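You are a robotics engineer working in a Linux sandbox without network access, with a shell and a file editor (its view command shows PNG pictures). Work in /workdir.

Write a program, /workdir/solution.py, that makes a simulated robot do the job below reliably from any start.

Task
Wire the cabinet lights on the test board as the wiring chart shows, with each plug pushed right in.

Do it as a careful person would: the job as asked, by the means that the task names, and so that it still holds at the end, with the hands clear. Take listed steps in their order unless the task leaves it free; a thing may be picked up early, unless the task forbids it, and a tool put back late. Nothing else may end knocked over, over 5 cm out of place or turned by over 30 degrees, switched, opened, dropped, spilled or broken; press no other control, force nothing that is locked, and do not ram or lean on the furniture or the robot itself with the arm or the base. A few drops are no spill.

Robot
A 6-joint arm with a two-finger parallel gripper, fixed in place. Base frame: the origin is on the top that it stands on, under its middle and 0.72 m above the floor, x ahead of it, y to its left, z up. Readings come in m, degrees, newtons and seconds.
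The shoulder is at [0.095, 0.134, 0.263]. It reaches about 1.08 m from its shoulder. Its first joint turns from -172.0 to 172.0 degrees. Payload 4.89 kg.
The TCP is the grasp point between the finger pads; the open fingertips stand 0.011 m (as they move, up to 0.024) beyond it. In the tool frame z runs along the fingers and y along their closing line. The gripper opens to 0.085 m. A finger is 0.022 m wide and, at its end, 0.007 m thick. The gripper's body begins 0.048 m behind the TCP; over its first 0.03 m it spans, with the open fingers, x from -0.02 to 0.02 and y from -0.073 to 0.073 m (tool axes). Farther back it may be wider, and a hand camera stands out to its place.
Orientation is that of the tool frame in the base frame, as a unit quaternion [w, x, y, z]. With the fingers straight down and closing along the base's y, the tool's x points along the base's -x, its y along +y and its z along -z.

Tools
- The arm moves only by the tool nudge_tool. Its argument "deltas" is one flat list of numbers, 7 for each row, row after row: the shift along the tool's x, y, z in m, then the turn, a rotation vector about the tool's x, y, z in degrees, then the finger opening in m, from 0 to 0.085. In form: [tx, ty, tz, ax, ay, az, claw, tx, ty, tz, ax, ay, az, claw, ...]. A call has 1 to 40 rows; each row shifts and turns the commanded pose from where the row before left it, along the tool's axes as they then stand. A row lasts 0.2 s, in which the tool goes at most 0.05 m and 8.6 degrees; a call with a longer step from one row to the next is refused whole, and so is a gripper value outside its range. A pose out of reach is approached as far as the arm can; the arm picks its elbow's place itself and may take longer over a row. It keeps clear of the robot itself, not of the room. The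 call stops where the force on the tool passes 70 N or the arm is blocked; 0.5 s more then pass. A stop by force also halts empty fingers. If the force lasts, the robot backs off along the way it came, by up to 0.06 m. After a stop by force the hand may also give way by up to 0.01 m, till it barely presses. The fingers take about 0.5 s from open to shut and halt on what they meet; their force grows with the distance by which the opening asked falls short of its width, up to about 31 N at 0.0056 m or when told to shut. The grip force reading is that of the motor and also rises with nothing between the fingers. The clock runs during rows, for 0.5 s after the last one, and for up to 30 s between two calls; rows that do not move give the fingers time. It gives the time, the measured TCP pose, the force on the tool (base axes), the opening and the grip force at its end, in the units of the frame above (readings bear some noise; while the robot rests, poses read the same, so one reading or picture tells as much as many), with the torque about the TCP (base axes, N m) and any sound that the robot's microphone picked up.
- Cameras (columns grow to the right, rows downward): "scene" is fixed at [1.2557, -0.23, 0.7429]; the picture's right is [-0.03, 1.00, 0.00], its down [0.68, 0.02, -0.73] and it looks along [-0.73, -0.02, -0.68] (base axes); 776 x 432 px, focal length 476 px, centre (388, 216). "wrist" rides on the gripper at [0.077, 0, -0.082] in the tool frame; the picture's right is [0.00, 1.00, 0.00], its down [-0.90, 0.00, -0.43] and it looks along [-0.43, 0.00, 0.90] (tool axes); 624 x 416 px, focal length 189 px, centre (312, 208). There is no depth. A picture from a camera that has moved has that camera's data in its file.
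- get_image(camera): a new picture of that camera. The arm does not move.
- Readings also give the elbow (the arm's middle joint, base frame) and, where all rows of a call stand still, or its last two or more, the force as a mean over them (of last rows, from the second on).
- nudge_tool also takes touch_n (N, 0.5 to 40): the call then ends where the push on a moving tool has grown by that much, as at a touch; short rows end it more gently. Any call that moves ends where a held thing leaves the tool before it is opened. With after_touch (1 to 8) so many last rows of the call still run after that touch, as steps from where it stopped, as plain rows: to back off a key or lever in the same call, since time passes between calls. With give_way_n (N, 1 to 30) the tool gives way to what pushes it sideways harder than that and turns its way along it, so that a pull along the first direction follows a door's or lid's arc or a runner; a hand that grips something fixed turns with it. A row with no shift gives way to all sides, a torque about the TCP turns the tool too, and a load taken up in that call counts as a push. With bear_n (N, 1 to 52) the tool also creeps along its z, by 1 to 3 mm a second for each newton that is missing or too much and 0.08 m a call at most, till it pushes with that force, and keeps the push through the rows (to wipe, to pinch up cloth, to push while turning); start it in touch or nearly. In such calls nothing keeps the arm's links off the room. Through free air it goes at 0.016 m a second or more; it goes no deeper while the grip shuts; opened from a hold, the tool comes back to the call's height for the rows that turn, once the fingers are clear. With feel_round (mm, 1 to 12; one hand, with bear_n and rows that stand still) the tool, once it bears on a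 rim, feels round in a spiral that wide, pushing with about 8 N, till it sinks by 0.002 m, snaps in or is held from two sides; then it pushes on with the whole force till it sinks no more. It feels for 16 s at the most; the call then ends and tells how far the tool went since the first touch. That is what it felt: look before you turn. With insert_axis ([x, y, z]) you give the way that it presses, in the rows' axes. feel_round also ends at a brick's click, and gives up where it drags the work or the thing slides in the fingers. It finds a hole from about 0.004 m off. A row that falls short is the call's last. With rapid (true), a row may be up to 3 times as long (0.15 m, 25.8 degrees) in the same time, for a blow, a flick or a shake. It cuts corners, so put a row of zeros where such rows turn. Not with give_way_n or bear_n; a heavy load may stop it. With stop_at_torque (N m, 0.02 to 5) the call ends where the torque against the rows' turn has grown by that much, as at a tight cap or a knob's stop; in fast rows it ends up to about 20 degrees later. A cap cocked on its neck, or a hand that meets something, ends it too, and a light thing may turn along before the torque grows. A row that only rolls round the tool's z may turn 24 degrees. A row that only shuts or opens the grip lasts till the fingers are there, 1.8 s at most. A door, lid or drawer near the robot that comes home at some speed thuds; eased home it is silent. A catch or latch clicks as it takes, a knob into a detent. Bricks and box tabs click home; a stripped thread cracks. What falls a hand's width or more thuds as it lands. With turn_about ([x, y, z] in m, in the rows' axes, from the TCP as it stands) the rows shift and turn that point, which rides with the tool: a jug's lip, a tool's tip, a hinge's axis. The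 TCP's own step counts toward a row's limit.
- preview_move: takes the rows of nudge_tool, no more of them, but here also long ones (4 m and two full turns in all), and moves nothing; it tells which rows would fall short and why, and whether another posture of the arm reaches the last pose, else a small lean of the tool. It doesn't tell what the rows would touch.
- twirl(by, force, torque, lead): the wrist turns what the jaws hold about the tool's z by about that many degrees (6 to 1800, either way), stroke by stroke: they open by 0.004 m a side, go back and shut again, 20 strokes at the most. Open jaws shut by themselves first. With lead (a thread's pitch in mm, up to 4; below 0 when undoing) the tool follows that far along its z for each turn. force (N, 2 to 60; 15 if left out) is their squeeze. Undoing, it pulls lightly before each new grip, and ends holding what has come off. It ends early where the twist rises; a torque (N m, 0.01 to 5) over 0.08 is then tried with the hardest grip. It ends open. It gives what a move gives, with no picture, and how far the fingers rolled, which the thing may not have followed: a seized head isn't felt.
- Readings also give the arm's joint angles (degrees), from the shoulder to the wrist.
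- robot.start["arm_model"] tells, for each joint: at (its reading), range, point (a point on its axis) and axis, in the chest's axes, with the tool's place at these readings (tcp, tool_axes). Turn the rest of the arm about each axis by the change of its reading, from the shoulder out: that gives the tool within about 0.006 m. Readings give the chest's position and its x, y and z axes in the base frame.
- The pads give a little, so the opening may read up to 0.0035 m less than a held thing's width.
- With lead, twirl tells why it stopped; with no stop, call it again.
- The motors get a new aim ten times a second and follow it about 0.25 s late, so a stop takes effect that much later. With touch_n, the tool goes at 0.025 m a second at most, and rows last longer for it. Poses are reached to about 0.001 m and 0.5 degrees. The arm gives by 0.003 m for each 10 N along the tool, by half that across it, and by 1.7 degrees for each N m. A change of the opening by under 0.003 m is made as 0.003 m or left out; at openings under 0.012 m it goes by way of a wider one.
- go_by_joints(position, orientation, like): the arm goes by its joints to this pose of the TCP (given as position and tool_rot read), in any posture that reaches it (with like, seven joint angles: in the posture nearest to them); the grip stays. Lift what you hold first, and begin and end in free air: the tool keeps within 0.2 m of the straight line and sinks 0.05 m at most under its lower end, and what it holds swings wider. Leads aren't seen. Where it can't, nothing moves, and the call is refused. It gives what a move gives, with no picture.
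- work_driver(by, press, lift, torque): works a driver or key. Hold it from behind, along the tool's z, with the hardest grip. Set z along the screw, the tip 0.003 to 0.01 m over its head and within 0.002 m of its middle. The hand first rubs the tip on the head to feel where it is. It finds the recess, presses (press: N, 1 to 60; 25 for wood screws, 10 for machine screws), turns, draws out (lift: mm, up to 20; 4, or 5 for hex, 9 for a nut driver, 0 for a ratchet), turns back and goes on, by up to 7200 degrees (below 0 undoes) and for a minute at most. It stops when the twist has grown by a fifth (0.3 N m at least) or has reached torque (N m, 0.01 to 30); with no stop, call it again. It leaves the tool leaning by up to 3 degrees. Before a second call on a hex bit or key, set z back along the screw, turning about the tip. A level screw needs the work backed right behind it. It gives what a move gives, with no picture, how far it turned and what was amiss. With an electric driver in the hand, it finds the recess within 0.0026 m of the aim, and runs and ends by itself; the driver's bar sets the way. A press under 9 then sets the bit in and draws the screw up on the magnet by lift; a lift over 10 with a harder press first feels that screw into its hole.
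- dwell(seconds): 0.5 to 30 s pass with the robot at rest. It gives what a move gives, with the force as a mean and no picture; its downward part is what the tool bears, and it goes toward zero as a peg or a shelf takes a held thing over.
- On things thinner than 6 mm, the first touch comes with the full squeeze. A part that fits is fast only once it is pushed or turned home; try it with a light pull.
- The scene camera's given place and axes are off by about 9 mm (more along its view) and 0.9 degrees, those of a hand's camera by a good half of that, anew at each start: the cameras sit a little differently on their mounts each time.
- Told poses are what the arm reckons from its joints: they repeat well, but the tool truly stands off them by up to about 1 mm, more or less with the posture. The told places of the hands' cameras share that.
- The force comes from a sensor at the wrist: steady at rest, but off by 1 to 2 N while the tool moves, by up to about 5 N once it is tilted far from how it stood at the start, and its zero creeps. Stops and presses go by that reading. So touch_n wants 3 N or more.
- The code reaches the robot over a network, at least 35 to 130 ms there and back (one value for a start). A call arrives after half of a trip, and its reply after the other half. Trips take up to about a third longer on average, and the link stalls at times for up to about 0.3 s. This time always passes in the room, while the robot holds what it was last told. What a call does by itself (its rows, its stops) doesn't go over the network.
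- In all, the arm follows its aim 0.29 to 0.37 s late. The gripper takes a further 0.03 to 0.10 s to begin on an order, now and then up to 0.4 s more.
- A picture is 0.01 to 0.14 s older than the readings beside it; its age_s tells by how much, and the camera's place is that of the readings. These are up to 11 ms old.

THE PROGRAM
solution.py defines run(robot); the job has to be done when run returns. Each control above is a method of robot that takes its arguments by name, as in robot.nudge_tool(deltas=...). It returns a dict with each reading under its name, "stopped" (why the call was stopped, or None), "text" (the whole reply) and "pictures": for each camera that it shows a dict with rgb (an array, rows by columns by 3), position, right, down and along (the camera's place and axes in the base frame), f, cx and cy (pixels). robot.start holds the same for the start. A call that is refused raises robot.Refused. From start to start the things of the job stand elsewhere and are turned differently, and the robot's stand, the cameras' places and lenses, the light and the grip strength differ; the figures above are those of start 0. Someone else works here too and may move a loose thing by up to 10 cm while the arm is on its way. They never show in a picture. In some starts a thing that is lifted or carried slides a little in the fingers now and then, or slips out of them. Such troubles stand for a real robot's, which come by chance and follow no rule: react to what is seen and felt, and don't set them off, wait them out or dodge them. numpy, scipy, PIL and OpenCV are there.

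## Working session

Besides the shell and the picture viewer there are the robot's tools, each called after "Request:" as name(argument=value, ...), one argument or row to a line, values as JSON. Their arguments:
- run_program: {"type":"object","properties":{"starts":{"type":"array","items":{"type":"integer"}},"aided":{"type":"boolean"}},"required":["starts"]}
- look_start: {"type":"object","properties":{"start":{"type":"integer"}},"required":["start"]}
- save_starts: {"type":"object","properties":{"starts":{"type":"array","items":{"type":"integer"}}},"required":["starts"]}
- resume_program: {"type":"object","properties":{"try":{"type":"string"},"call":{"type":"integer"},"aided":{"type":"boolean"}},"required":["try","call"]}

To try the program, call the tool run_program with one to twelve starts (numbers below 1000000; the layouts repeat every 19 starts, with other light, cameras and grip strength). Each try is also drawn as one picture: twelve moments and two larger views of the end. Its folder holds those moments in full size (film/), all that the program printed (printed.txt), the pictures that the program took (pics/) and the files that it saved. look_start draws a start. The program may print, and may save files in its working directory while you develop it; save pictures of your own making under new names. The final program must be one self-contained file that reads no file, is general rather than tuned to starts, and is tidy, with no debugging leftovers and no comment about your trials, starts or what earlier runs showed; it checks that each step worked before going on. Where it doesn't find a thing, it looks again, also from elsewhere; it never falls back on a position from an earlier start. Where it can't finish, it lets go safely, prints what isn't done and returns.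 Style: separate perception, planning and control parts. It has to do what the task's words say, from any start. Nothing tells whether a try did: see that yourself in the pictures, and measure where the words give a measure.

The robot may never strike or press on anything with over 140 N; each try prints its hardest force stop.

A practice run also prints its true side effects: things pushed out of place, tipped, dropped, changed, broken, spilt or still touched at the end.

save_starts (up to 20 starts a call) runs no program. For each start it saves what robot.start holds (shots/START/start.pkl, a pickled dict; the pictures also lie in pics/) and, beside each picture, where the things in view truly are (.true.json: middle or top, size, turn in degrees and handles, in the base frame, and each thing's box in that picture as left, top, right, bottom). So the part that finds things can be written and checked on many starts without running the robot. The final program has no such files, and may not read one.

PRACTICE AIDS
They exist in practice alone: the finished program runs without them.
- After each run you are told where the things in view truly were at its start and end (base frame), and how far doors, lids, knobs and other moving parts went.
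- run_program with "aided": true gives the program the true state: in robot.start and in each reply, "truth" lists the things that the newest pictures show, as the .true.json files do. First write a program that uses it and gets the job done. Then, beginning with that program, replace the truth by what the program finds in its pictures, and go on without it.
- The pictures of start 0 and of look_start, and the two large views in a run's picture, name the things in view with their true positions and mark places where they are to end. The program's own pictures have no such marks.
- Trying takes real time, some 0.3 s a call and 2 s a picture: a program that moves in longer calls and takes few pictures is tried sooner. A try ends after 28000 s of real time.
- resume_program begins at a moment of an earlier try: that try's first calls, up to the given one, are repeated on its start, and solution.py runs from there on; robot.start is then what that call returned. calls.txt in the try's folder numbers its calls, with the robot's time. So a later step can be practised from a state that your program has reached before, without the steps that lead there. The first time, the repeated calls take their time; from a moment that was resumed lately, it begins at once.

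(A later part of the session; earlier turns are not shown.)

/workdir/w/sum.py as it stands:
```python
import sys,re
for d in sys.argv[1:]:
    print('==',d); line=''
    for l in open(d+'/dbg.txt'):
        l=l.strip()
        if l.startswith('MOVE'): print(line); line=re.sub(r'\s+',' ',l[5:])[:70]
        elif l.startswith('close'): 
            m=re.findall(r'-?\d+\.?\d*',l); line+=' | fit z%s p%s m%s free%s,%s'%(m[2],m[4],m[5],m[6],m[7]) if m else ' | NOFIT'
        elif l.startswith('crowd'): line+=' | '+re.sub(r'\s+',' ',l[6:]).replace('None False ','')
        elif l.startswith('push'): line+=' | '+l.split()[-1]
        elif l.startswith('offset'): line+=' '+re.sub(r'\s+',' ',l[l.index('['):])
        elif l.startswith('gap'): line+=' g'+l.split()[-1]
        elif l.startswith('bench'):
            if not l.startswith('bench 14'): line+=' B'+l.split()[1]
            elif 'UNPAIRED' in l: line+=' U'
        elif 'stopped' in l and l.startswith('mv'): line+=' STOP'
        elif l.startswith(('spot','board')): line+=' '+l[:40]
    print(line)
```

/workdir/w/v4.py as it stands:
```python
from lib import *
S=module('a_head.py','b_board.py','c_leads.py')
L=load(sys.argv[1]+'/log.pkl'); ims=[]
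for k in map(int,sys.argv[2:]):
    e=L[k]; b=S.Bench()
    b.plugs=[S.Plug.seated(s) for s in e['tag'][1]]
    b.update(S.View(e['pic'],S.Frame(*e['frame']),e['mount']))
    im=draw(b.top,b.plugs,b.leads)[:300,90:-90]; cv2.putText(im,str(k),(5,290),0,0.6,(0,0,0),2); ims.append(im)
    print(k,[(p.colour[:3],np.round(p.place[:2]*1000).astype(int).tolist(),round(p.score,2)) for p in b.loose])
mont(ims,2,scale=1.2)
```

Request:
run_program(
  starts=[64,51,54,57],
)

```text
start 64: the program ran to its end; ended at 504 s after 395 calls; force stops 0; side effects: none; picture: runs/015_start64/film.png
truly, at the start (base frame, m): white lead middle [0.462, 0.179, 0.002]; white plug middle [0.367, 0.173, 0.006], turned 75.0 degrees; white plug middle [0.383, 0.231, 0.006], turned 75.0 degrees; white lead middle [0.486, 0.431, 0.003]; white plug middle [0.415, 0.369, 0.007], turned 112.0 degrees; white plug middle [0.391, 0.424, 0.006], turned 112.0 degrees; white lead middle [0.393, 0.37, 0.002]; white plug middle [0.301, 0.349, 0.006], turned 84.0 degrees; white plug middle [0.307, 0.409, 0.006], turned 84.0 degrees; black lead middle [0.426, 0.494, 0.002]; black plug middle [0.331, 0.493, 0.006], turned 72.0 degrees; black plug middle [0.349, 0.55, 0.006], turned 72.0 degrees; blue lead middle [0.399, 0.732, 0.002]; blue plug middle [0.341, 0.657, 0.006], turned 119.0 degrees; blue plug middle [0.303, 0.705, 0.006], turned 125.0 degrees; white lead middle [0.424, 0.752, 0.004]
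truly, at the end (base frame, m): white lead middle [0.342, 0.218, 0.014]; white plug middle [0.253, 0.189, 0.027], turned 90.0 degrees; white plug middle [0.253, 0.246, 0.026], turned 90.0 degrees; white lead middle [0.338, 0.455, 0.015]; white plug middle [0.253, 0.379, 0.027], turned 90.0 degrees; white plug middle [0.253, 0.528, 0.026], turned 90.0 degrees; white lead middle [0.342, 0.313, 0.014]; white plug middle [0.253, 0.284, 0.026], turned 90.0 degrees; white plug middle [0.253, 0.341, 0.026], turned 90.0 degrees; black lead middle [0.34, 0.508, 0.013]; black plug middle [0.253, 0.45, 0.026], turned 90.0 degrees; black plug middle [0.253, 0.566, 0.026], turned 90.0 degrees; blue lead middle [0.341, 0.659, 0.013]; blue plug middle [0.251, 0.604, 0.026], turned 90.0 degrees; blue plug middle [0.251, 0.715, 0.026], turned 90.0 degrees; white lead middle [0.338, 0.713, 0.016]
All leads are plugged in as the chart shows.

start 51: the program ran to its end; ended at 510 s after 409 calls; force stops 0; side effects: none; picture: runs/015_start51/film.png
truly, at the start (base frame, m): white lead middle [0.348, 0.127, 0.002]; white plug middle [0.253, 0.129, 0.006], turned 70.0 degrees; white plug middle [0.273, 0.186, 0.006], turned 70.0 degrees; white lead middle [0.423, 0.293, 0.002]; white plug middle [0.346, 0.237, 0.006], turned 108.0 degrees; white plug middle [0.328, 0.294, 0.006], turned 108.0 degrees; white lead middle [0.343, 0.371, 0.002]; white plug middle [0.252, 0.345, 0.006], turned 87.0 degrees; white plug middle [0.255, 0.405, 0.006], turned 87.0 degrees; black lead middle [0.372, 0.503, 0.002]; black plug middle [0.294, 0.448, 0.006], turned 106.0 degrees; black plug middle [0.277, 0.506, 0.006], turned 106.0 degrees; blue lead middle [0.355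, 0.664, 0.002]; blue plug middle [0.28, 0.602, 0.006], turned 111.0 degrees; blue plug middle [0.258, 0.658, 0.006], turned 111.0 degrees; white lead middle [0.43, 0.755, 0.003]
truly, at the end (base frame, m): white lead middle [0.292, 0.168, 0.014]; white plug middle [0.203, 0.139, 0.027], turned 90.0 degrees; white plug middle [0.203, 0.196, 0.026], turned 90.0 degrees; white lead middle [0.292, 0.262, 0.014]; white plug middle [0.203, 0.234, 0.026], turned 90.0 degrees; white plug middle [0.203, 0.291, 0.026], turned 90.0 degrees; white lead middle [0.288, 0.403, 0.015]; white plug middle [0.203, 0.329, 0.026], turned 90.0 degrees; white plug middle [0.203, 0.478, 0.026], turned 90.0 degrees; black lead middle [0.29, 0.458, 0.013]; black plug middle [0.203, 0.4, 0.026], turned 90.0 degrees; black plug middle [0.203, 0.516, 0.026], turned 90.0 degrees; blue lead middle [0.291, 0.611, 0.013]; blue plug middle [0.201, 0.554, 0.026], turned 90.0 degrees; blue plug middle [0.201, 0.665, 0.026], turned 90.0 degrees; white lead middle [0.288, 0.664, 0.015]
All leads are plugged in as the chart shows.

start 54: the program ran to its end; ended at 462 s after 361 calls; force stops 0; side effects: none; picture: runs/015_start54/film.png
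truly, at the start (base frame, m): white lead middle [0.387, 0.135, 0.002]; white plug middle [0.296, 0.107, 0.006], turned 89.0 degrees; white plug middle [0.297, 0.167, 0.006], turned 89.0 degrees; white lead middle [0.418, 0.27, 0.002]; white plug middle [0.316, 0.28, 0.006], turned 72.0 degrees; white plug middle [0.358, 0.337, 0.006], turned 64.0 degrees; white lead middle [0.451, 0.372, 0.002]; white plug middle [0.357, 0.382, 0.006], turned 66.0 degrees; white plug middle [0.381, 0.436, 0.006], turned 66.0 degrees; black lead middle [0.36, 0.453, 0.003]; black plug middle [0.288, 0.39, 0.006], turned 74.0 degrees; black plug middle [0.305, 0.447, 0.006], turned 74.0 degrees; blue lead middle [0.382, 0.613, 0.002]; blue plug middle [0.285, 0.61, 0.006], turned 73.0 degrees; blue plug middle [0.302, 0.668, 0.006], turned 73.0 degrees; white lead middle [0.477, 0.729, 0.002]
truly, at the end (base frame, m): white lead middle [0.342, 0.168, 0.014]; white plug middle [0.253, 0.139, 0.027], turned 90.0 degrees; white plug middle [0.253, 0.196, 0.026], turned 90.0 degrees; white lead middle [0.342, 0.262, 0.014]; white plug middle [0.253, 0.234, 0.026], turned 90.0 degrees; white plug middle [0.253, 0.291, 0.027], turned 90.0 degrees; white lead middle [0.317, 0.435, 0.022]; white plug middle [0.253, 0.329, 0.026], turned 91.0 degrees; white plug middle [0.253, 0.478, 0.026], turned 91.0 degrees; black lead middle [0.328, 0.486, 0.014]; black plug middle [0.253, 0.4, 0.027], turned 90.0 degrees; black plug middle [0.253, 0.516, 0.026], turned 90.0 degrees; blue lead middle [0.341, 0.609, 0.013]; blue plug middle [0.251, 0.554, 0.026], turned 90.0 degrees; blue plug middle [0.251, 0.665, 0.026], turned 90.0 degrees; white lead middle [0.338, 0.663, 0.015]
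All leads are plugged in as the chart shows.

start 57: the program ran to its end; ended at 516 s after 407 calls; force stops 0; side effects: none; picture: runs/015_start57/film.png
truly, at the start (base frame, m): white lead middle [0.883, -0.418, 0.002]; white plug middle [0.812, -0.481, 0.006], turned 114.0 degrees; white plug middle [0.788, -0.426, 0.006], turned 114.0 degrees; white lead middle [0.784, -0.46, 0.008]; white plug middle [0.703, -0.507, 0.006], turned 100.0 degrees; white plug middle [0.693, -0.448, 0.006], turned 100.0 degrees; white lead middle [0.671, -0.339, 0.002]; white plug middle [0.599, -0.401, 0.006], turned 112.0 degrees; white plug middle [0.577, -0.345, 0.006], turned 112.0 degrees; black lead middle [0.548, -0.163, 0.002]; black plug middle [0.558, -0.257, 0.006], turned 168.0 degrees; black plug middle [0.499, -0.245, 0.006], turned 168.0 degrees; blue lead middle [0.461, -0.136, 0.002]; blue plug middle [0.4, -0.212, 0.006], turned 123.0 degrees; blue plug middle [0.368, -0.162, 0.006], turned 123.0 degrees; white lead middle [0.507, -0.04, 0.003]
truly, at the end (base frame, m): white lead middle [0.759, -0.488, 0.014]; white plug middle [0.717, -0.571, 0.026], turned 135.0 degrees; white plug middle [0.677, -0.531, 0.026], turned 135.0 degrees; white lead middle [0.691, -0.421, 0.014]; white plug middle [0.65, -0.504, 0.026], turned 135.0 degrees; white plug middle [0.609, -0.464, 0.026], turned 135.0 degrees; white lead middle [0.59, -0.325, 0.015]; white plug middle [0.583, -0.437, 0.026], turned 135.0 degrees; white plug middle [0.477, -0.332, 0.026], turned 135.0 degrees; black lead middle [0.553, -0.284, 0.013]; black plug middle [0.532, -0.387, 0.026], turned 135.0 degrees; black plug middle [0.45, -0.305, 0.026], turned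 135.0 degrees; blue lead middle [0.433, -0.167, 0.014]; blue plug middle [0.422, -0.28, 0.026], turned 135.0 degrees; blue plug middle [0.343, -0.201, 0.026], turned 135.0 degrees; white lead middle [0.414, -0.151, 0.014]
All leads are plugged in as the chart shows.
```

```bash
cd /workdir; python3 w/sum.py runs/015_start* | cut -c1-250 | sed 's/ 0.006\]/]/; s/fit z6.0 p-\?0.0 //; s/\[20. 0.\] | //'
```

```text
== runs/015_start51
 spot 0.6595666 0.19999999999996987 0.539 spot 0.63939446 0.18999999999997008 0.53 board Frame(x=(0.19251502774629486), y=( B6 B11
0.0 white [ 0.155 -0.299] 22 B in | m0.043 free5.9,-0.2 | in [ 0.6 -1.5 0.8] g-0.45
-6.0 white [ 0.122 -0.226] -60 A out | m0.055 free5.5,0.1 | in [-0.7 -1.4 0.1] g-0.49
0.0 white [ 0.082 -0.35] -22 B out | m0.062 free5.6,-0.1 | in [ 0.1 -1.6 0.4] g-0.79
-6.0 white [ 0.059 -0.405] 7 C in | m0.057 free5.8,0.3 | [30. 0.] | in [ 0.1 -1.7 0.6] g-0.47
0.0 blue [0.092 0.07] 22 DIMMER sensor | m0.078 free5.4,-0.3 | in [ 0.8 -1.1 0.4] g0.09
-6.0 blue [0.057 0.126] -15 MOTION SENSOR out | m0.07 free5.6,0.6 | in [ 0.3 -1. 0.7] g0.28
0.0 white [0.072 0.338] 0 D out | m0.082 free5.5,1.0 | [8. 0.] | in [ 0.7 -1. 0.4] g0.24
-6.0 white [0.067 0.393] -45 E in | m0.069 free7.0,1.6 | in [ 0.1 -0.8 0.1] g0.34
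3.0 black [ 0.086 -0.029] 15 DIMMER power | m0.162 free4.8,-0.0 | in [-0.1 -1.1 0.5] g-0.18
-6.0 black [ 0.098 -0.09] 38 POWER SUPPLY out | m0.143 free4.8,-0.0 | in [ 0.2 -1.1 0.7] g-0.01
3.6 white [ 0.061 -0.189] 0 A in | m0.053 free5.8,0.3 | in [ 0.6 -1.3 0.4] g-0.28
3.0 white [ 0.063 -0.131] -15 DIMMER sink | m0.079 free5.5,0.1 | cord across False [8. 0.] STOP
3.0 white [ 0.094 -0.133] -38 DIMMER sink | m0.065 free5.4,1.9 | cord across False [8. 0.] STOP
-6.0 white [ 0.122 -0.146] -60 DIMMER sink | m0.05 free5.9,0.5 | in [-0.5 -1.3 -0. ] g-0.01
3.6 white [0.145 0.195] 7 D in | m0.058 free6.0,1.0 | in [ 0.8 -0.7 0.1] g0.06
3.0 white [0.133 0.092] 22 DIMMER stove | m0.039 free6.1,1.6 | cord across False [8. 0.] STOP
-6.0 white [0.183 0.099] 83 DIMMER stove | m0.042 free6.5,0.2 | in [ 1.1 -1.3 0.3] g-0.01 g0.36 g0.11 g0.25 g0.23 g0.15 g-0.04 g-0.14 g0.34 g-0.28 g0.03 g-0.36 g-0.0 g-0.34 g-0.26
== runs/015_start54
 spot 0.66795236 0.22999999999996923 0.52 spot 0.70287126 0.23999999999996902 0.52 board Frame(x=(0.24037251566789386), y=( B6 B11
0.0 white [ 0.076 -0.254] -15 B in | m0.043 free6.4,0.5 | in [0.6 0.7 0.6] g0.45
-6.0 white [ 0.11 -0.193] -52 A out | m0.038 free6.3,-0.1 | in [1.1 0.4 0.8] g0.35
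0.0 white [ 0.057 -0.369] 0 B out | m0.045 free6.7,-0.1 | in [1.1 0.7 0.3] g0.54
-6.0 white [ 0.053 -0.426] 15 C in | m0.038 free6.3,0.2 | in [1.1 0.7 0.2] g0.55
0.0 blue [0.047 0.074] -15 DIMMER sensor | m0.046 free6.4,-0.6 | in [0.4 0.6 0.2] g-0.2
-6.0 blue [0.063 0.13] -30 MOTION SENSOR out | m0.063 free5.4,-0.7 | in [0.6 0.2 0.4] g-0.07
0.0 white [0.143 0.177] -8 DIMMER stove | m0.054 free5.5,0.9 | in [0.9 0.6 0.5] g0.06
-6.0 white [0.141 0.232] -75 D in | m0.052 free5.8,-0.2 | in [1. 0.3 0.7] g0.15
0.0 white [0.112 0.285] 30 D out | m0.069 free6.2,2.8 | [8. 0.] | in [-0.4 0.3 0.5] g-0.3
-6.0 white [0.072 0.332] -30 E in | m0.056 free5.3,0.9 | in [0.7 0.5 0.3] g-0.01
0.8 white [ 0.118 -0.152] -22 A in | m0.028 free6.1,-1.0 | in [0.1 0.9 0.7] g0.31
-5.0 white [ 0.141 -0.098] -30 DIMMER sink | m0.042 free6.2,0.2 | cord beside False [8. 0.] | in [0.9 0.6 0.2] g0.0
0.0 black [ 0.065 -0.089] -15 DIMMER power | m0.139 free5.0,-0.4 | in [0.2 0.4 0.1] g-0.1
-6.0 black [ 0.049 -0.142] 7 POWER SUPPLY out | m0.14 free4.9,-0.0 | in [-0.2 0.6 0.8] g0.4 g0.51 g0.66 g0.69 g0.49 g0.2 g0.3 g0.14 g-0.09 g0.32 g0.14 g0.05 g-0.25 g-0.26 g-0.29
== runs/015_start57
 spot 0.692141 0.432548339959362 -0.30245 spot 0.7002771 0.4275483399593621 -0.297 board Frame(x=(0.4278929370559039), y=(- B6 B10
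0.0 white [0.182 0.284] -15 D out | m0.063 free5.9,1.5 | [30. 0.] | in [1.1 0. 0.3] g0.08
-6.0 white [0.192 0.346] -90 E in | m0.062 free6.2,-0.3 | [38. 0.] | in [2.2 0.2 0.1] g0.14
2.0 white [0.155 0.088] 7 DIMMER stove | m0.056 free6.5,3.0 | in [ 0.7 -0. 0.3] g0.29
-6.0 white [0.151 0.163] -45 D in | m0.058 free5.7,0.1 | in [1. 0. 0.4] g-0.0
1.1 blue [0.057 0.14] -15 MOTION SENSOR out | m0.064 free5.5,-0.5 | in [0.4 0.2 0.5] g-0.15
-5.0 blue [0.043 0.081] -8 DIMMER sensor | m0.067 free5.4,-0.5 | cord beside False [8. 0.] | in [ 0.5 -0.1 0.2] g-0.45
3.0 black [ 0.121 -0.062] 38 POWER SUPPLY out | m0.153 free4.9,-0.0 | in [-0.4 0.1 0.6] g0.05
-6.0 black [ 0.08 -0.017] -45 DIMMER power | m0.145 free4.8,-0.0 | in [ 0.9 -0. 0.2] g-0.25
3.6 white [ 0.049 -0.193] -15 A in | m0.044 free6.0,0.5 | in [0.5 0.3 0.4] g-0.01
0.0 white [ 0.082 -0.292] -38 A out | m0.047 free5.9,1.4 | in [0.8 0.3 0.6] g0.04
-6.0 white [ 0.047 -0.346] -8 B in | m0.045 free5.7,0.4 | in [0.1 0.1 0. ] g-0.29
3.0 white [ 0.072 -0.134] -30 DIMMER sink | m0.054 free6.9,-3.4 | cord across False [8. 0.] STOP
-5.0 white [ 0.1 -0.147] -45 DIMMER sink | m0.057 free5.7,0.3 | cord beside False [8. 0.] | in [ 0.8 -0. 0.5] g-0.35
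16.8 white [ 0.149 -0.339] -45 C in | fit z9.9 p20.9 m0.022 free9.9,20.9 | plug True [8. 0.] STOP
19.8 white [ 0.169 -0.336] -30 B out | m0.035 free7.2,0.3 | plug False [8. 0.] STOP
1.5 white [ 0.19 -0.369] -30 B out | m0.037 free6.7,3.5 | [8. 0.] | in [1.4 0.1 0.3] g-0.16
-6.0 white [ 0.082 -0.412] 30 C in | m0.05 free6.0,0.2 | in [0.5 0.2 0. ] g-0.24 g0.1 g-0.24 g-0.04 g0.0 g-0.39 g-0.2 g-0.25 g-0.3 g-0.1 g-0.35 g-0.1 g-0.1 g-0.1 g-1.65
== runs/015_start64
 spot 0.5972031 0.2499999999999688 0.5899 spot 0.7304658 0.2449999999999689 0.5799 board Frame(x=(0.24145198799395387), y=( B6 B12
0.0 white [ 0.143 -0.355] -15 B out | m0.057 free6.3,-0.1 | in [0.9 0.8 0.7] g0.11
-6.0 white [ 0.114 -0.421] 52 C in | m0.056 free6.4,0.1 | in [-0.3 0.6 0.6] g-0.15
0.0 white [ 0.059 -0.233] -8 B in | m0.054 free6.3,0.5 | in [0.7 0.7 0.3] g-0.34
-6.0 white [ 0.062 -0.175] -15 A out | m0.051 free5.5,-0.1 | in [0.7 0.9 0.6] g0.21
0.0 black [ 0.088 -0.094] -15 POWER SUPPLY out | m0.125 free4.9,-0.0 | in [-0.1 0.9 0.3] g0.04
-6.0 black [ 0.104 -0.037] -45 DIMMER power | m0.127 free4.8,-0.0 | in [1.2 0.7 0.1] g0.31
0.0 blue [0.104 0.074] 30 DIMMER sensor | m0.066 free6.1,0.3 | in [0.1 0.7 0.2] g0.24
-6.0 blue [0.057 0.119] -30 MOTION SENSOR out | m0.069 free5.8,-0.1 | in [0.9 0.9 0.4] g0.0
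0.0 white [0.09 0.171] -30 DIMMER stove | m0.069 free5.7,0.8 | in [1.1 0.6 0.1] g0.09
-6.0 white [0.106 0.226] -67 D in | m0.055 free6.2,0.7 | in [1.7 0.4 0.3] g0.4
0.0 white [0.057 0.306] -15 D out | m0.068 free5.9,0.8 | in [0.8 0.6 0.5] g0.09
-6.0 white [0.072 0.361] -38 E in | m0.091 free5.5,0.9 | [15. 7.] | in [2.3 1. 1.4] g0.1
4.6 white [ 0.137 -0.136] -15 DIMMER sink | m0.062 free6.0,0.9 | cord beside False [8. 0.] | in [0.8 0.8 0.4] g-0.06
3.0 white [ 0.127 -0.246] 67 A in | m0.041 free6.5,0.7 | cord across False [8. 0.] STOP
3.0 white [ 0.145 -0.214] 75 A in | m0.038 free8.7,-3.1 | cord across False [8. 0.] STOP
-6.0 white [ 0.151 -0.174] 67 A in | m0.058 free5.5,0.9 | in [-0.1 0.8 0.7] g0.2 g0.05 g0.21 g-0.06 g0.12 g0.01 g0.09 g0.13 g0.06 g0.36 g0.28 g0.4 g0.03 g0.18 g0.15
```

View /workdir/runs/015_start54/film.png

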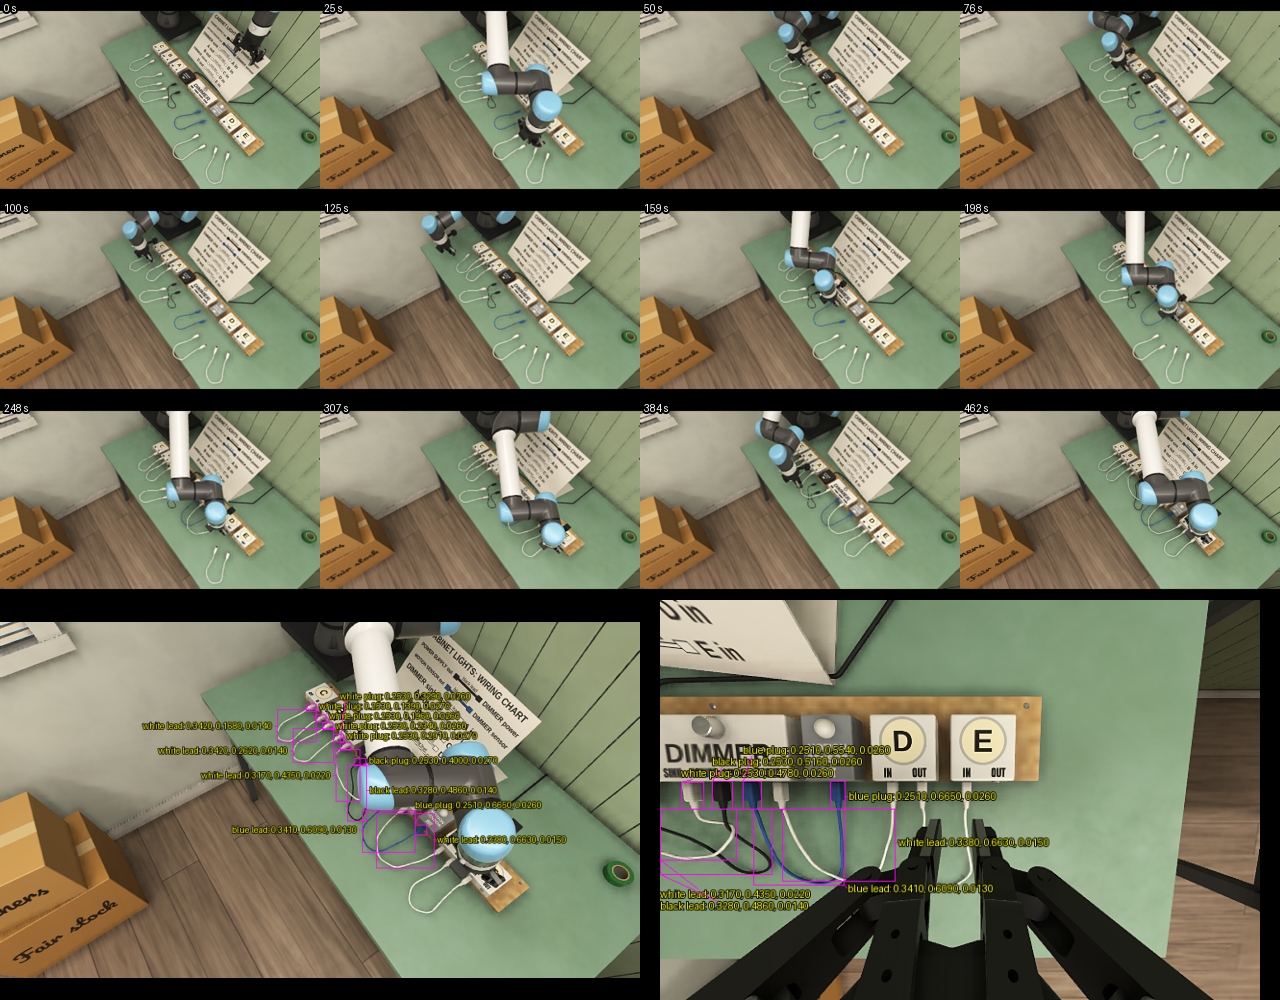

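```bash
cd /workdir; cat w/v2.py; tail -8 runs/015_start57/dbg.txt; grep -n "gap C in" -B4 runs/015_start57/dbg.txt | head -6; ls runs/015_start57
```

```text
from lib import *
S=module('a_head.py','b_board.py','c_leads.py')
L=load(sys.argv[1]+'/log.pkl')
ims={0:[],20:[]}
for e in L:
    if not e['tag'] or e['tag'][0]!='seat': continue
    v=S.View(e['pic'],S.Frame(*e['frame']),e['mount'])
    y=S.SOCKET_Y[e['tag'][1]]
    g=S.level_grid((-0.008,0.044),(y-0.01,y+0.01),0.032,0.0002)
    im=bgr(v.sample(g))
    for x in (0,0.026):
        r=int(round((x+0.008)/0.0002)); im[r,:8]=(0,0,255); im[r,-8:]=(0,0,255)
    ims[e['tag'][2] if len(e['tag'])>2 else 0].append(im)
mont(ims[0]+ims[20],max(len(ims[0]),len(ims[20])))
gap D in -0.1
  mv t511.5 [26.4, 239.0, 70.7] ylr 0.0 30.0 0.1 off [0.7, 0.0, 0.2] F [-0.2, -1.6, 0.8] w 0.0207  
  pic 85 wrist
gap D out -0.1
  mv t512.7 [13.2, 285.7, 68.4] ylr 0.0 36.2 -0.0 off [3.0, -10.3, 0.4] F [-0.4, -2.0, 0.2] w 0.0207  
  pic 86 wrist
gap E in -1.65
  mv t515.6 [13.7, 286.1, 160.5] ylr 0.0 36.2 -0.0 off [0.5, 0.4, 0.5] F [0.3, -1.4, 0.1] w 0.0207  
464-  mv t487.2 [24.7, -395.8, 48.3] ylr 0.0 19.2 0.1 off [0.0, -0.0, -0.1] F [0.5, -0.6, 0.7] w 0.0207  
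465-  mv t488.1 [37.9, -395.6, 86.2] ylr 0.0 19.2 0.1 off [0.1, 0.2, 0.0] F [-0.4, -0.7, 0.7] w 0.0207  
466-  mv t489.3 [44.4, -396.2, 76.7] ylr 0.1 19.9 -0.2 off [0.1, -0.2, 0.1] F [-0.6, -0.6, 1.0] w 0.0207  
467-  pic 71 wrist
468:gap C in -0.24
--
calls.txt
dbg.txt
film
film.png
log.pkl
pics
printed.txt
solution.py
```

Request:
run_program(
  starts=[59,60,61,62,63,74],
)

```text
start 59: the program ran to its end; ended at 486 s after 373 calls; force stops 0; side effects: none; picture: runs/016_start59/film.png
truly, at the start (base frame, m): white lead middle [0.464, 0.125, 0.002]; white plug middle [0.375, 0.152, 0.006], turned 55.0 degrees; white plug middle [0.408, 0.202, 0.006], turned 51.0 degrees; white lead middle [0.47, 0.341, 0.002]; white plug middle [0.405, 0.272, 0.006], turned 118.0 degrees; white plug middle [0.377, 0.325, 0.006], turned 118.0 degrees; white lead middle [0.435, 0.446, 0.003]; white plug middle [0.355, 0.395, 0.006], turned 104.0 degrees; white plug middle [0.34, 0.453, 0.007], turned 104.0 degrees; black lead middle [0.417, 0.481, 0.003]; black plug middle [0.321, 0.499, 0.006], turned 61.0 degrees; black plug middle [0.354, 0.548, 0.006], turned 65.0 degrees; blue lead middle [0.456, 0.658, 0.002]; blue plug middle [0.361, 0.639, 0.006], turned 84.0 degrees; blue plug middle [0.368, 0.698, 0.006], turned 84.0 degrees; white lead middle [0.453, 0.773, 0.002]
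truly, at the end (base frame, m): white plug middle [0.253, 0.189, 0.027], turned 90.0 degrees; white plug middle [0.253, 0.246, 0.027], turned 90.0 degrees; white plug middle [0.253, 0.284, 0.027], turned 90.0 degrees; white lead middle [0.337, 0.453, 0.014]; white plug middle [0.253, 0.528, 0.027], turned 90.0 degrees; black lead middle [0.34, 0.507, 0.014]; black plug middle [0.253, 0.45, 0.027], turned 90.0 degrees; black plug middle [0.253, 0.566, 0.027], turned 90.0 degrees; blue lead middle [0.341, 0.659, 0.013]; blue plug middle [0.251, 0.604, 0.026], turned 90.0 degrees; blue plug middle [0.251, 0.715, 0.026], turned 90.0 degrees; white lead middle [0.338, 0.713, 0.016]; white plug middle [0.253, 0.642, 0.026], turned 90.0 degrees; white plug middle [0.253, 0.786, 0.027], turned 90.0 degrees; white lead middle [0.342, 0.852, 0.014]; white plug middle [0.253, 0.824, 0.026], turned 90.0 degrees
All leads are plugged in as the chart shows.

start 60: the program ran to its end; ended at 582 s after 428 calls; force stops 0; side effects: none; picture: runs/016_start60/film.png
truly, at the start (base frame, m): white lead middle [0.378, 0.125, 0.027]; white plug middle [0.314, 0.085, 0.011], turned 22.0 degrees; white plug middle [0.288, 0.1, 0.006], turned -43.0 degrees; white lead middle [0.441, 0.351, 0.004]; white plug middle [0.343, 0.33, 0.006], turned 88.0 degrees; white plug middle [0.36, 0.382, 0.006], turned 90.0 degrees; white lead middle [0.385, 0.328, 0.002]; white plug middle [0.293, 0.307, 0.006], turned 84.0 degrees; white plug middle [0.299, 0.367, 0.006], turned 84.0 degrees; black lead middle [0.407, 0.488, 0.002]; black plug middle [0.312, 0.488, 0.006], turned 72.0 degrees; black plug middle [0.331, 0.545, 0.006], turned 72.0 degrees; blue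 lead middle [0.432, 0.63, 0.002]; blue plug middle [0.345, 0.586, 0.006], turned 99.0 degrees; blue plug middle [0.336, 0.645, 0.006], turned 99.0 degrees; white lead middle [0.38, 0.758, 0.002]
truly, at the end (base frame, m): white lead middle [0.343, 0.167, 0.02]; white plug middle [0.253, 0.139, 0.027], turned 90.0 degrees; white plug middle [0.253, 0.196, 0.027], turned 90.0 degrees; white lead middle [0.338, 0.403, 0.016]; white plug middle [0.253, 0.329, 0.027], turned 90.0 degrees; white plug middle [0.253, 0.478, 0.026], turned 90.0 degrees; white lead middle [0.342, 0.268, 0.013]; white plug middle [0.253, 0.234, 0.026], turned 90.0 degrees; white plug middle [0.253, 0.291, 0.026], turned 91.0 degrees; black lead middle [0.34, 0.458, 0.013]; black plug middle [0.253, 0.4, 0.026], turned 90.0 degrees; black plug middle [0.253, 0.516, 0.026], turned 90.0 degrees; blue lead middle [0.341, 0.609, 0.013]; blue plug middle [0.251, 0.554, 0.026], turned 90.0 degrees; blue plug middle [0.251, 0.665, 0.026], turned 90.0 degrees; white lead middle [0.338, 0.663, 0.016]
All leads are plugged in as the chart shows.

start 61: the program ran to its end; ended at 501 s after 376 calls; force stops 0; side effects: none; picture: runs/016_start61/film.png
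truly, at the start (base frame, m): white lead middle [0.406, 0.136, 0.002]; white plug middle [0.311, 0.142, 0.006], turned 68.0 degrees; white plug middle [0.334, 0.198, 0.006], turned 68.0 degrees; white lead middle [0.343, 0.276, 0.002]; white plug middle [0.25, 0.255, 0.006], turned 85.0 degrees; white plug middle [0.256, 0.315, 0.006], turned 85.0 degrees; white lead middle [0.399, 0.405, 0.002]; white plug middle [0.311, 0.369, 0.006], turned 94.0 degrees; white plug middle [0.307, 0.429, 0.006], turned 94.0 degrees; black lead middle [0.375, 0.483, 0.002]; black plug middle [0.28, 0.474, 0.006], turned 77.0 degrees; black plug middle [0.294, 0.532, 0.006], turned 77.0 degrees; blue lead middle [0.372, 0.58, 0.002]; blue plug middle [0.274, 0.584, 0.006], turned 69.0 degrees; blue plug middle [0.295, 0.64, 0.006], turned 69.0 degrees; white lead middle [0.363, 0.762, 0.002]
truly, at the end (base frame, m): white lead middle [0.292, 0.167, 0.014]; white plug middle [0.203, 0.139, 0.026], turned 90.0 degrees; white plug middle [0.203, 0.196, 0.027], turned 90.0 degrees; white lead middle [0.292, 0.262, 0.014]; white plug middle [0.203, 0.234, 0.026], turned 90.0 degrees; white plug middle [0.203, 0.291, 0.026], turned 90.0 degrees; white lead middle [0.287, 0.402, 0.014]; white plug middle [0.203, 0.329, 0.026], turned 90.0 degrees; white plug middle [0.203, 0.478, 0.026], turned 90.0 degrees; black lead middle [0.291, 0.458, 0.014]; black plug middle [0.203, 0.4, 0.026], turned 91.0 degrees; black plug middle [0.203, 0.516, 0.026], turned 90.0 degrees; blue lead middle [0.291, 0.609, 0.013]; blue plug middle [0.201, 0.554, 0.026], turned 90.0 degrees; blue plug middle [0.201, 0.665, 0.026], turned 90.0 degrees; white lead middle [0.288, 0.663, 0.016]
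All leads are plugged in as the chart shows.

start 62: the program ran to its end; ended at 519 s after 387 calls; force stops 0; side effects: none; picture: runs/016_start62/film.png
truly, at the start (base frame, m): white lead middle [0.396, 0.162, 0.003]; white plug middle [0.329, 0.094, 0.006], turned 119.0 degrees; white plug middle [0.304, 0.148, 0.006], turned 116.0 degrees; white lead middle [0.373, 0.24, 0.002]; white plug middle [0.28, 0.228, 0.006], turned 81.0 degrees; white plug middle [0.29, 0.287, 0.006], turned 78.0 degrees; white lead middle [0.336, 0.387, 0.002]; white plug middle [0.256, 0.336, 0.006], turned 104.0 degrees; white plug middle [0.241, 0.394, 0.006], turned 104.0 degrees; black lead middle [0.388, 0.487, 0.002]; black plug middle [0.3, 0.451, 0.006], turned 94.0 degrees; black plug middle [0.297, 0.511, 0.006], turned 94.0 degrees; blue lead middle [0.36, 0.643, 0.002]; blue plug middle [0.289, 0.577, 0.006], turned 115.0 degrees; blue plug middle [0.263, 0.631, 0.006], turned 115.0 degrees; white lead middle [0.319, 0.741, 0.002]
truly, at the end (base frame, m): white lead middle [0.29, 0.169, 0.014]; white plug middle [0.201, 0.139, 0.027], turned 90.0 degrees; white plug middle [0.202, 0.196, 0.027], turned 90.0 degrees; white lead middle [0.291, 0.263, 0.014]; white plug middle [0.202, 0.234, 0.027], turned 90.0 degrees; white plug middle [0.202, 0.291, 0.027], turned 90.0 degrees; white lead middle [0.286, 0.403, 0.013]; white plug middle [0.201, 0.329, 0.026], turned 90.0 degrees; white plug middle [0.201, 0.478, 0.026], turned 90.0 degrees; black lead middle [0.289, 0.459, 0.014]; black plug middle [0.201, 0.4, 0.026], turned 90.0 degrees; black plug middle [0.201, 0.516, 0.026], turned 90.0 degrees; blue lead middle [0.289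, 0.609, 0.013]; blue plug middle [0.199, 0.554, 0.026], turned 90.0 degrees; blue plug middle [0.199, 0.665, 0.026], turned 90.0 degrees; white lead middle [0.287, 0.663, 0.015]
All leads are plugged in as the chart shows.

start 63: the program ran to its end; ended at 515 s after 416 calls; force stops 0; side effects: none; picture: runs/016_start63/film.png
truly, at the start (base frame, m): white lead middle [0.36, 0.129, 0.002]; white plug middle [0.276, 0.084, 0.006], turned 100.0 degrees; white plug middle [0.266, 0.143, 0.006], turned 100.0 degrees; white lead middle [0.442, 0.326, 0.003]; white plug middle [0.349, 0.312, 0.006], turned 79.0 degrees; white plug middle [0.359, 0.371, 0.006], turned 80.0 degrees; white lead middle [0.37, 0.323, 0.002]; white plug middle [0.275, 0.315, 0.006], turned 76.0 degrees; white plug middle [0.29, 0.374, 0.006], turned 76.0 degrees; black lead middle [0.321, 0.472, 0.002]; black plug middle [0.232, 0.439, 0.006], turned 92.0 degrees; black plug middle [0.23, 0.499, 0.006], turned 92.0 degrees; blue lead middle [0.347, 0.625, 0.002]; blue plug middle [0.262, 0.578, 0.006], turned 101.0 degrees; blue plug middle [0.25, 0.636, 0.006], turned 101.0 degrees; white lead middle [0.395, 0.772, 0.002]
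truly, at the end (base frame, m): white lead middle [0.292, 0.167, 0.014]; white plug middle [0.203, 0.139, 0.027], turned 90.0 degrees; white plug middle [0.203, 0.196, 0.026], turned 90.0 degrees; white lead middle [0.291, 0.25, 0.014]; white plug middle [0.203, 0.234, 0.027], turned 90.0 degrees; white plug middle [0.203, 0.291, 0.027], turned 90.0 degrees; white lead middle [0.279, 0.379, 0.027]; white plug middle [0.203, 0.329, 0.026], turned 90.0 degrees; white plug middle [0.203, 0.478, 0.026], turned 90.0 degrees; black lead middle [0.289, 0.45, 0.015]; black plug middle [0.203, 0.4, 0.026], turned 90.0 degrees; black plug middle [0.203, 0.516, 0.026], turned 90.0 degrees; blue lead middle [0.291, 0.609, 0.013]; blue plug middle [0.201, 0.554, 0.026], turned 90.0 degrees; blue plug middle [0.201, 0.665, 0.026], turned 90.0 degrees; white lead middle [0.288, 0.663, 0.015]
All leads are plugged in as the chart shows.

start 74: the program ran to its end; ended at 519 s after 423 calls; force stops 0; side effects: none; picture: runs/016_start74/film.png
truly, at the start (base frame, m): white lead middle [0.361, 0.201, 0.002]; white plug middle [0.267, 0.188, 0.006], turned 80.0 degrees; white plug middle [0.278, 0.247, 0.006], turned 80.0 degrees; white lead middle [0.338, 0.347, 0.002]; white plug middle [0.253, 0.306, 0.006], turned 97.0 degrees; white plug middle [0.245, 0.365, 0.006], turned 97.0 degrees; white lead middle [0.39, 0.444, 0.002]; white plug middle [0.302, 0.41, 0.006], turned 93.0 degrees; white plug middle [0.299, 0.47, 0.006], turned 92.0 degrees; black lead middle [0.366, 0.525, 0.002]; black plug middle [0.273, 0.546, 0.006], turned 59.0 degrees; black plug middle [0.304, 0.597, 0.006], turned 59.0 degrees; blue lead middle [0.353, 0.656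, 0.002]; blue plug middle [0.257, 0.641, 0.006], turned 81.0 degrees; blue plug middle [0.266, 0.7, 0.006], turned 81.0 degrees; white lead middle [0.357, 0.834, 0.002]
truly, at the end (base frame, m): white lead middle [0.292, 0.218, 0.014]; white plug middle [0.203, 0.189, 0.027], turned 90.0 degrees; white plug middle [0.203, 0.246, 0.026], turned 90.0 degrees; white lead middle [0.292, 0.314, 0.014]; white plug middle [0.203, 0.284, 0.026], turned 90.0 degrees; white plug middle [0.203, 0.341, 0.026], turned 90.0 degrees; white lead middle [0.287, 0.453, 0.013]; white plug middle [0.203, 0.379, 0.026], turned 90.0 degrees; white plug middle [0.203, 0.528, 0.026], turned 90.0 degrees; black lead middle [0.29, 0.507, 0.014]; black plug middle [0.203, 0.45, 0.026], turned 90.0 degrees; black plug middle [0.203, 0.566, 0.027], turned 90.0 degrees; blue lead middle [0.291, 0.659, 0.013]; blue plug middle [0.201, 0.604, 0.026], turned 90.0 degrees; blue plug middle [0.201, 0.715, 0.026], turned 90.0 degrees; white lead middle [0.272, 0.746, 0.02]
All leads are plugged in as the chart shows.
```

```bash
cd /workdir; python3 w/sum.py runs/016_start* | cut -c1-250 | sed 's/ 0.006\]/]/; s/fit z6.0 p-\?0.0 //; s/\[20. 0.\] | //; s/ free[-0-9.,]*//' | grep -v -E '^-?[0-9.]+ [a-z]+ \[[^]]*\] -?[0-9]+ [A-Za-z ]+ \| m0.[01][0-9]* \| (\[[0-9. ]*\] \| )?in \[[^]]*\] g-?0.[0-7][0-9]*$'
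```

```text
== runs/016_start59
 spot 0.6976368 0.23999999999996902 0.574 spot 0.7076742 0.24370488054050565 0.587 board Frame(x=(0.2415925695406094), y=(0 B6 B10
0.0 blue [0.124 0.054] -8 DIMMER sensor | m0.046 | in [ 0.2 -0. 0.4] g0.19 B13 B13 B13 B13
0.0 black [ 0.076 -0.088] -38 POWER SUPPLY out | m0.115 | cord beside False [8. 0.] | in [0.2 0.2 0.5] g-0.15
-6.0 black [ 0.108 -0.035] -52 DIMMER power | m0.106 | in [-0. 0.3 0.2] g0.01 g0.34 g-0.24 g0.34 g0.13 g0.14 g0.12 g0.25 g-0.0 g-0.03 g-0.2 g-0.19 g0.01 g-0.04 g-0.3
== runs/016_start60
 spot 0.6961758 0.2649999999999685 0.5249 spot 0.76534694 0.23999999999996902 0.53 board Frame(x=(0.2418850240114072), y=(0 B6 B12
3.0 white [ 0.074 -0.235] 30 A in | m0.041 | cord across False [8. 0.] STOP
3.0 white [ 0.124 -0.228] 75 A in | m0.024 | cord across False [8. 0.] STOP
3.0 white [ 0.139 -0.197] 75 A in | m0.03 | cord across False [8. 0.] STOP
7.8 white [ 0.072 -0.454] 0 C in | NOFIT
16.8 white [ 0.047 -0.441] 7 B out | m0.046 | plug False [8. 0.] STOP
-6.0 white [ 0.053 -0.465] 38 C in | m0.036 | in [ 1.4 -0.3 0.6] g0.4 g0.17 g0.26 g0.13 g0.35 g0.4 g-0.24 g0.06 g-0.08 g-0.55 g-0.04 g-0.04 g-0.15 g-0.05 g0.01
== runs/016_start61
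 spot 0.6635198 0.18999999999997008 0.519 spot 0.67525524 0.19999999999996987 0.53 board Frame(x=(0.1910735774242787), y=(0 B6 B11
-5.0 white [ 0.116 -0.105] 0 DIMMER sink | m0.069 | cord beside False [8. 0.] STOP
-5.0 white [ 0.112 -0.101] -45 DIMMER sink | m0.08 | cord beside False [8. 0.] | in [-0.3 0.4 0. ] g-0.16 g0.04 g-0.07 g-0.07 g0.16 g-0.05 g0.16 g-0.15 g-0.01 g-0.07 g-0.25 g-0.35 g-0.46 g-0.64 g-0.56
== runs/016_start62
 spot 0.60212404 0.1849999999999702 0.519 spot 0.6700699 0.1849999999999702 0.5349 board Frame(x=(0.18905824161827295), y=( B6 B11
0.4 black [ 0.106 -0.026] 0 DIMMER power | m0.159 | in [-0.1 0.9 0.5] g-0.1 B13 B13
3.0 black [ 0.11 -0.083] 7 POWER SUPPLY out | m0.096 | cord across False [8. 0.] STOP
-5.0 black [ 0.153 -0.099] 60 POWER SUPPLY out | m0.13 | cord beside False [8. 0.] | in [-1.9 0.6 0.3] g-0.05 g0.14 g0.36 g0.24 g0.35 g0.15 g0.06 g-0.07 g-0.11 g-0.06 g-0.06 g-0.12 g0.05 g0.1 g-0.0
== runs/016_start63
 spot 0.595316 0.1749999999999704 0.52499 spot 0.6874809 0.18999999999997008 0.534 board Frame(x=(0.19065978657775964), y=( B6 B13
0.4 white [ 0.094 -0.162] -60 B in | fit z7.7 p10.1 m0.033 | None True in [ 1.5 -0.1 0.8] g0.27
-5.0 white [ 0.127 -0.129] -60 A out | m0.029 | cord beside False [8. 0.] STOP B15 gNone
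-6.0 white [ 0.163 -0.132] -52 A out | m0.044 | in [ 0.7 -0.1 0.6] g0.34 g0.45 g0.07 g0.21 g0.21 g-0.21 g0.15 g1.22 g-0.1 g0.07 g0.15 g-0.04 g0.29 g-0.5 g-0.36 g-0.09
== runs/016_start74
 spot 0.70090437 0.20999999999996966 0.59 spot 0.7132899 0.18999999999997008 0.589 board Frame(x=(0.19092503232369998), y=( B6 B11
15.6 white [0.122 0.152] 45 E in | fit z7.8 p12.6 m0.054 | plug True [8. 0.] | missed | missed | missed | missed | missed | missed | missed | missed | missed | missed | missed STOP
3.0 white [0.131 0.133] 30 D out | m0.072 | cord across False [8. 0.] STOP
-5.0 white [0.127 0.135] 67 D out | m0.031 | cord beside False [8. 0.] | in [ 1.6 -1.4 0.3] g-0.4 g-0.65 g-0.25 g-0.41 g0.2 g0.0 g0.14 g0.11 g-0.25 g0.21 g-0.28 g0.05 g-0.15 g0.16 g0.1
```

```bash
cd /workdir; python3 w/sum.py runs/016_start63 runs/016_start74| cut -c1-200 | sed 's/ 0.006\]/]/; s/fit z6.0 p-\?0.0 //; s/\[20. 0.\] | //; s/ free[-0-9.,]*//'; n=$(grep -n "gap.*None" runs/016_start63/dbg.txt | cut -d: -f1); sed -n "$((n-22)),$((n+6))p" runs/016_start63/dbg.txt | cut -c1-330
```

```text
== runs/016_start63
 spot 0.595316 0.1749999999999704 0.52499 spot 0.6874809 0.18999999999997008 0.534 board Frame(x=(0.19065978657775964), y=( B6 B13
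0.0 white [ 0.074 -0.393] 7 B out | m0.046 | in [ 0.5 -0.3 0.4] g0.15
-6.0 white [ 0.082 -0.449] 38 C in | m0.048 | [30. 0.] | in [0.8 0. 0.4] g0.46
0.0 blue [0.074 0.044] 7 DIMMER sensor | m0.06 | in [ 0.1 -0.2 0.4] g0.31
-6.0 blue [0.057 0.1] -15 MOTION SENSOR out | m0.05 | in [0.2 0.3 1. ] g0.05
0.0 white [0.125 0.186] 15 DIMMER stove | m0.056 | in [ 0.7 -0. 0.2] g-0.24
-6.0 white [0.104 0.234] -67 D in | m0.047 | in [ 0.7 -0.2 0. ] g-0.04
0.0 white [0.102 0.293] 15 D out | m0.069 | in [0.2 0.2 0.3] g-0.35
-6.0 white [0.078 0.346] -38 E in | m0.058 | in [1. 0.1 0.2] g-0.06
0.8 black [ 0.039 -0.036] 0 DIMMER power | m0.132 | in [-0.1 -0. 0.3] g-0.06
-6.0 black [ 0.041 -0.096] 7 POWER SUPPLY out | m0.127 | in [0.5 0. 0.2] g0.15
0.0 white [ 0.1 -0.162] -15 DIMMER sink | m0.056 | in [ 0.6 -0. 0.5] g-0.05
-6.0 white [ 0.078 -0.221] 45 A in | m0.045 | in [ 0.5 -0.2 0.5] g0.21
0.4 white [ 0.094 -0.162] -60 B in | fit z7.7 p10.1 m0.033 | None True in [ 1.5 -0.1 0.8] g0.27
-5.0 white [ 0.127 -0.129] -60 A out | m0.029 | cord beside False [8. 0.] STOP B15 gNone
-6.0 white [ 0.112 -0.207] 45 A in | m0.046 | in [ 0.4 -0.1 0.1] g-0.03
-6.0 white [ 0.163 -0.132] -52 A out | m0.044 | in [ 0.7 -0.1 0.6] g0.34 g0.45 g0.07 g0.21 g0.21 g-0.21 g0.15 g1.22 g-0.1 g0.07 g0.15 g-0.04 g0.29 g-0.5 g-0
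== runs/016_start74
 spot 0.70090437 0.20999999999996966 0.59 spot 0.7132899 0.18999999999997008 0.589 board Frame(x=(0.19092503232369998), y=( B6 B11
0.0 white [ 0.06 -0.28] 7 B in | m0.06 | in [ 0.4 -1.1 0.3] g-0.0
-6.0 white [ 0.051 -0.22] -15 A out | m0.071 | in [ 0.2 -1.5 -0. ] g0.0
0.1 white [ 0.088 -0.338] -15 B out | m0.071 | in [ 0.7 -1.5 0.2] g-0.09
-6.0 white [ 0.074 -0.397] 7 C in | m0.061 | in [ 1. -1.7 0.6] g-0.05
2.3 white [ 0.11 -0.173] 0 A in | m0.064 | in [ 1. -1.4 0.5] g-0.08
-6.0 white [ 0.1 -0.113] -45 DIMMER sink | m0.076 | in [ 0.1 -1.4 0.4] g-0.19
1.0 black [ 0.08 -0.04] -30 POWER SUPPLY out | m0.125 | in [-0.5 -1.4 0.6] g0.4
-6.0 black [0.11 0.008] -60 DIMMER power | m0.106 | in [-0.2 -1.5 0.2] g0.39
0.0 blue [0.068 0.056] -8 DIMMER sensor | m0.075 | in [-0. -1.6 0.6] g0.45
-6.0 blue [0.076 0.112] -30 MOTION SENSOR out | m0.071 | in [-0.7 -1.3 0.4] g0.09
0.0 white [0.092 0.19] 22 DIMMER stove | m0.075 | in [ 1.1 -1.6 0.5] g0.17
-6.0 white [0.064 0.24] -45 D in | m0.079 | in [-0.6 -1.6 0.2] g-0.1
15.6 white [0.122 0.152] 45 E in | fit z7.8 p12.6 m0.054 | plug True [8. 0.] | missed | missed | missed | missed | missed | missed | missed | missed | missed | missed | missed STOP
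3.6 white [0.157 0.195] 0 E in | m0.077 | in [ 0.3 -1.4 0.3] g-0.25
3.0 white [0.131 0.133] 30 D out | m0.072 | cord across False [8. 0.] STOP
-5.0 white [0.127 0.135] 67 D out | m0.031 | cord beside False [8. 0.] | in [ 1.6 -1.4 0.3] g-0.4 g-0.65 g-0.25 g-0.41 g0.2 g0.0 g0.14 g0.11 g-0.25 g0.21 g-0.28 g0.05
  pic 59 wrist
bench 14 bla DIMMER power-POWER SUPPLY out 10/70 | blu DIMMER sensor-MOTION SENSOR out 7/73 | whi B out-C in 3/77 | whi DIMMER stove-D in 9/71 | whi D out-E in 4/76 | whi DIMMER sink-A in 9/71 | whi B in-(127,-129) 9/71 
MOVE -5.0 white [ 0.127 -0.129  0.006] -60 A out
  mv t396.6 [129.6, -232.8, 73.0] ylr -60.0 19.8 0.2 off [-0.3, 0.5, -0.1] F [0.5, 0.3, -0.1] w 0.0207  
  pic 60 wrist
  mv t398.2 [216.4, -183.5, 72.3] ylr -59.9 20.2 0.0 off [-0.0, -0.2, -0.8] F [-0.7, -0.0, 0.1] w 0.0207  
  pic 61 wrist
close [([128.7, -135.0, 6.0], (-58.0), (0.0), (0.029), ((5.5), (2.4)))]
crowd cord beside False [8. 0.]
  mv t402.6 [133.5, -142.8, 45.0] ylr -58.0 7.9 -0.1 off [-0.1, 0.1, -0.1] F [0.1, 0.3, 0.4] w 0.0207  
  mv t404.1 [132.1, -141.0, 29.5] ylr -58.0 7.9 -0.1 off [-0.3, -0.0, 0.2] F [-0.1, 0.2, 0.6] w 0.0207  
  mv t405.3 [131.8, -141.0, 29.5] ylr -58.0 7.9 -0.1 off [-0.5, -0.0, 0.1] F [-0.8, 0.6, 1.0] w 0.0121  
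  mv t408.2 [39.0, -234.7, 51.7] ylr 0.6 7.8 2.4 off [0.6, 9.4, 1.8] F [-1.5, 35.3, 1.3] w 0.0121  
  mv t410.5 [178.2, -137.2, 42.3] ylr 0.1 10.1 -1.8 off [-8.6, -7.9, -8.2] F [-24.5, 12.0, 1.9] w 0.0121  {'heard': 'pop'}
  mv t412.2 [174.1, -135.1, 29.6] ylr 0.5 11.1 -1.4 off [-4.1, 2.1, 2.6] F [-13.1, 6.3, 3.3] w 0.0121 stopped in row 4: the force on the tool changed by as much as was asked; the commanded pose now lies on the row's line, as far along as the tool got 
  mv t414.6 [171.3, -133.6, 29.5] ylr 1.2 12.0 -1.0 off [-2.8, 1.5, -0.1] F [0.5, 0.1, 0.0] w 0.0213  
  mv t415.5 [185.9, -135.6, 69.1] ylr 0.2 10.3 -1.7 off [4.1, -1.6, 0.3] F [0.2, 0.1, 0.1] w 0.0207  
  mv t417.2 [171.1, -214.6, 183.3] ylr -0.1 -0.5 -0.1 off [-0.9, 0.5, 0.3] F [0.1, 0.2, -0.1] w 0.0207  
  pic 62 wrist
bench 15 bla DIMMER power-POWER SUPPLY out 7/73 | blu DIMMER sensor-MOTION SENSOR out 7/73 | whi B out-C in 4/76 | whi DIMMER stove-D in 9/71 | whi D out-E in 4/76 | whi DIMMER sink-(112,-207) 29/39 | whi B in-(161,-122) 19/39 UNPAIRED ['whiteA in']
  mv t421.0 [43.1, -206.5, 76.8] ylr 0.2 19.9 -0.3 off [-1.2, -0.5, 0.2] F [0.4, 0.2, 0.0] w 0.0207  
  pic 63 wrist
gap A in None
MOVE -6.0 white [ 0.112 -0.207  0.006] 45 A in
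  mv t423.2 [141.1, -106.8, 73.0] ylr 44.9 20.3 -0.2 off [0.2, 0.2, -0.1] F [-0.0, 0.3, 0.0] w 0.0207  
  pic 64 wrist
  mv t424.9 [211.3, -177.6, 73.0] ylr 44.8 19.8 -0.1 off [-0.3, 0.0, -0.1] F [-0.0, 0.4, 0.2] w 0.0207  
  pic 65 wrist
close [([112.1, -206.6, 6.0], (47.2), (-0.0), (0.046), ((5.7), (-0.3)))]
```

```bash
cd /workdir; grep -n -E "^bench|MOVE" -B1 runs/016_start63/dbg.txt | grep -E "pic|MOVE" | tail -14 | tr '\n' ';'; python3 w/v4.py runs/016_start63 47 51 55 59 62 67 >/dev/null 2>&1 || echo fail
```

```text
281:MOVE -6.0 black [ 0.041 -0.096  0.006] 7 POWER SUPPLY out;307-  pic 47 wrist;309:MOVE 0.0 white [ 0.1   -0.162  0.006] -15 DIMMER sink;335-  pic 51 wrist;337:MOVE -6.0 white [ 0.078 -0.221  0.006] 45 A in;364-  pic 55 wrist;366:MOVE 0.4 white [ 0.094 -0.162  0.006] -60 B in;393-  pic 59 wrist;395:MOVE -5.0 white [ 0.127 -0.129  0.006] -60 A out;411-  pic 62 wrist;416:MOVE -6.0 white [ 0.112 -0.207  0.006] 45 A in;443-  pic 67 wrist;445:MOVE -6.0 white [ 0.163 -0.132  0.006] -52 A out;472-  pic 71 wrist;
```

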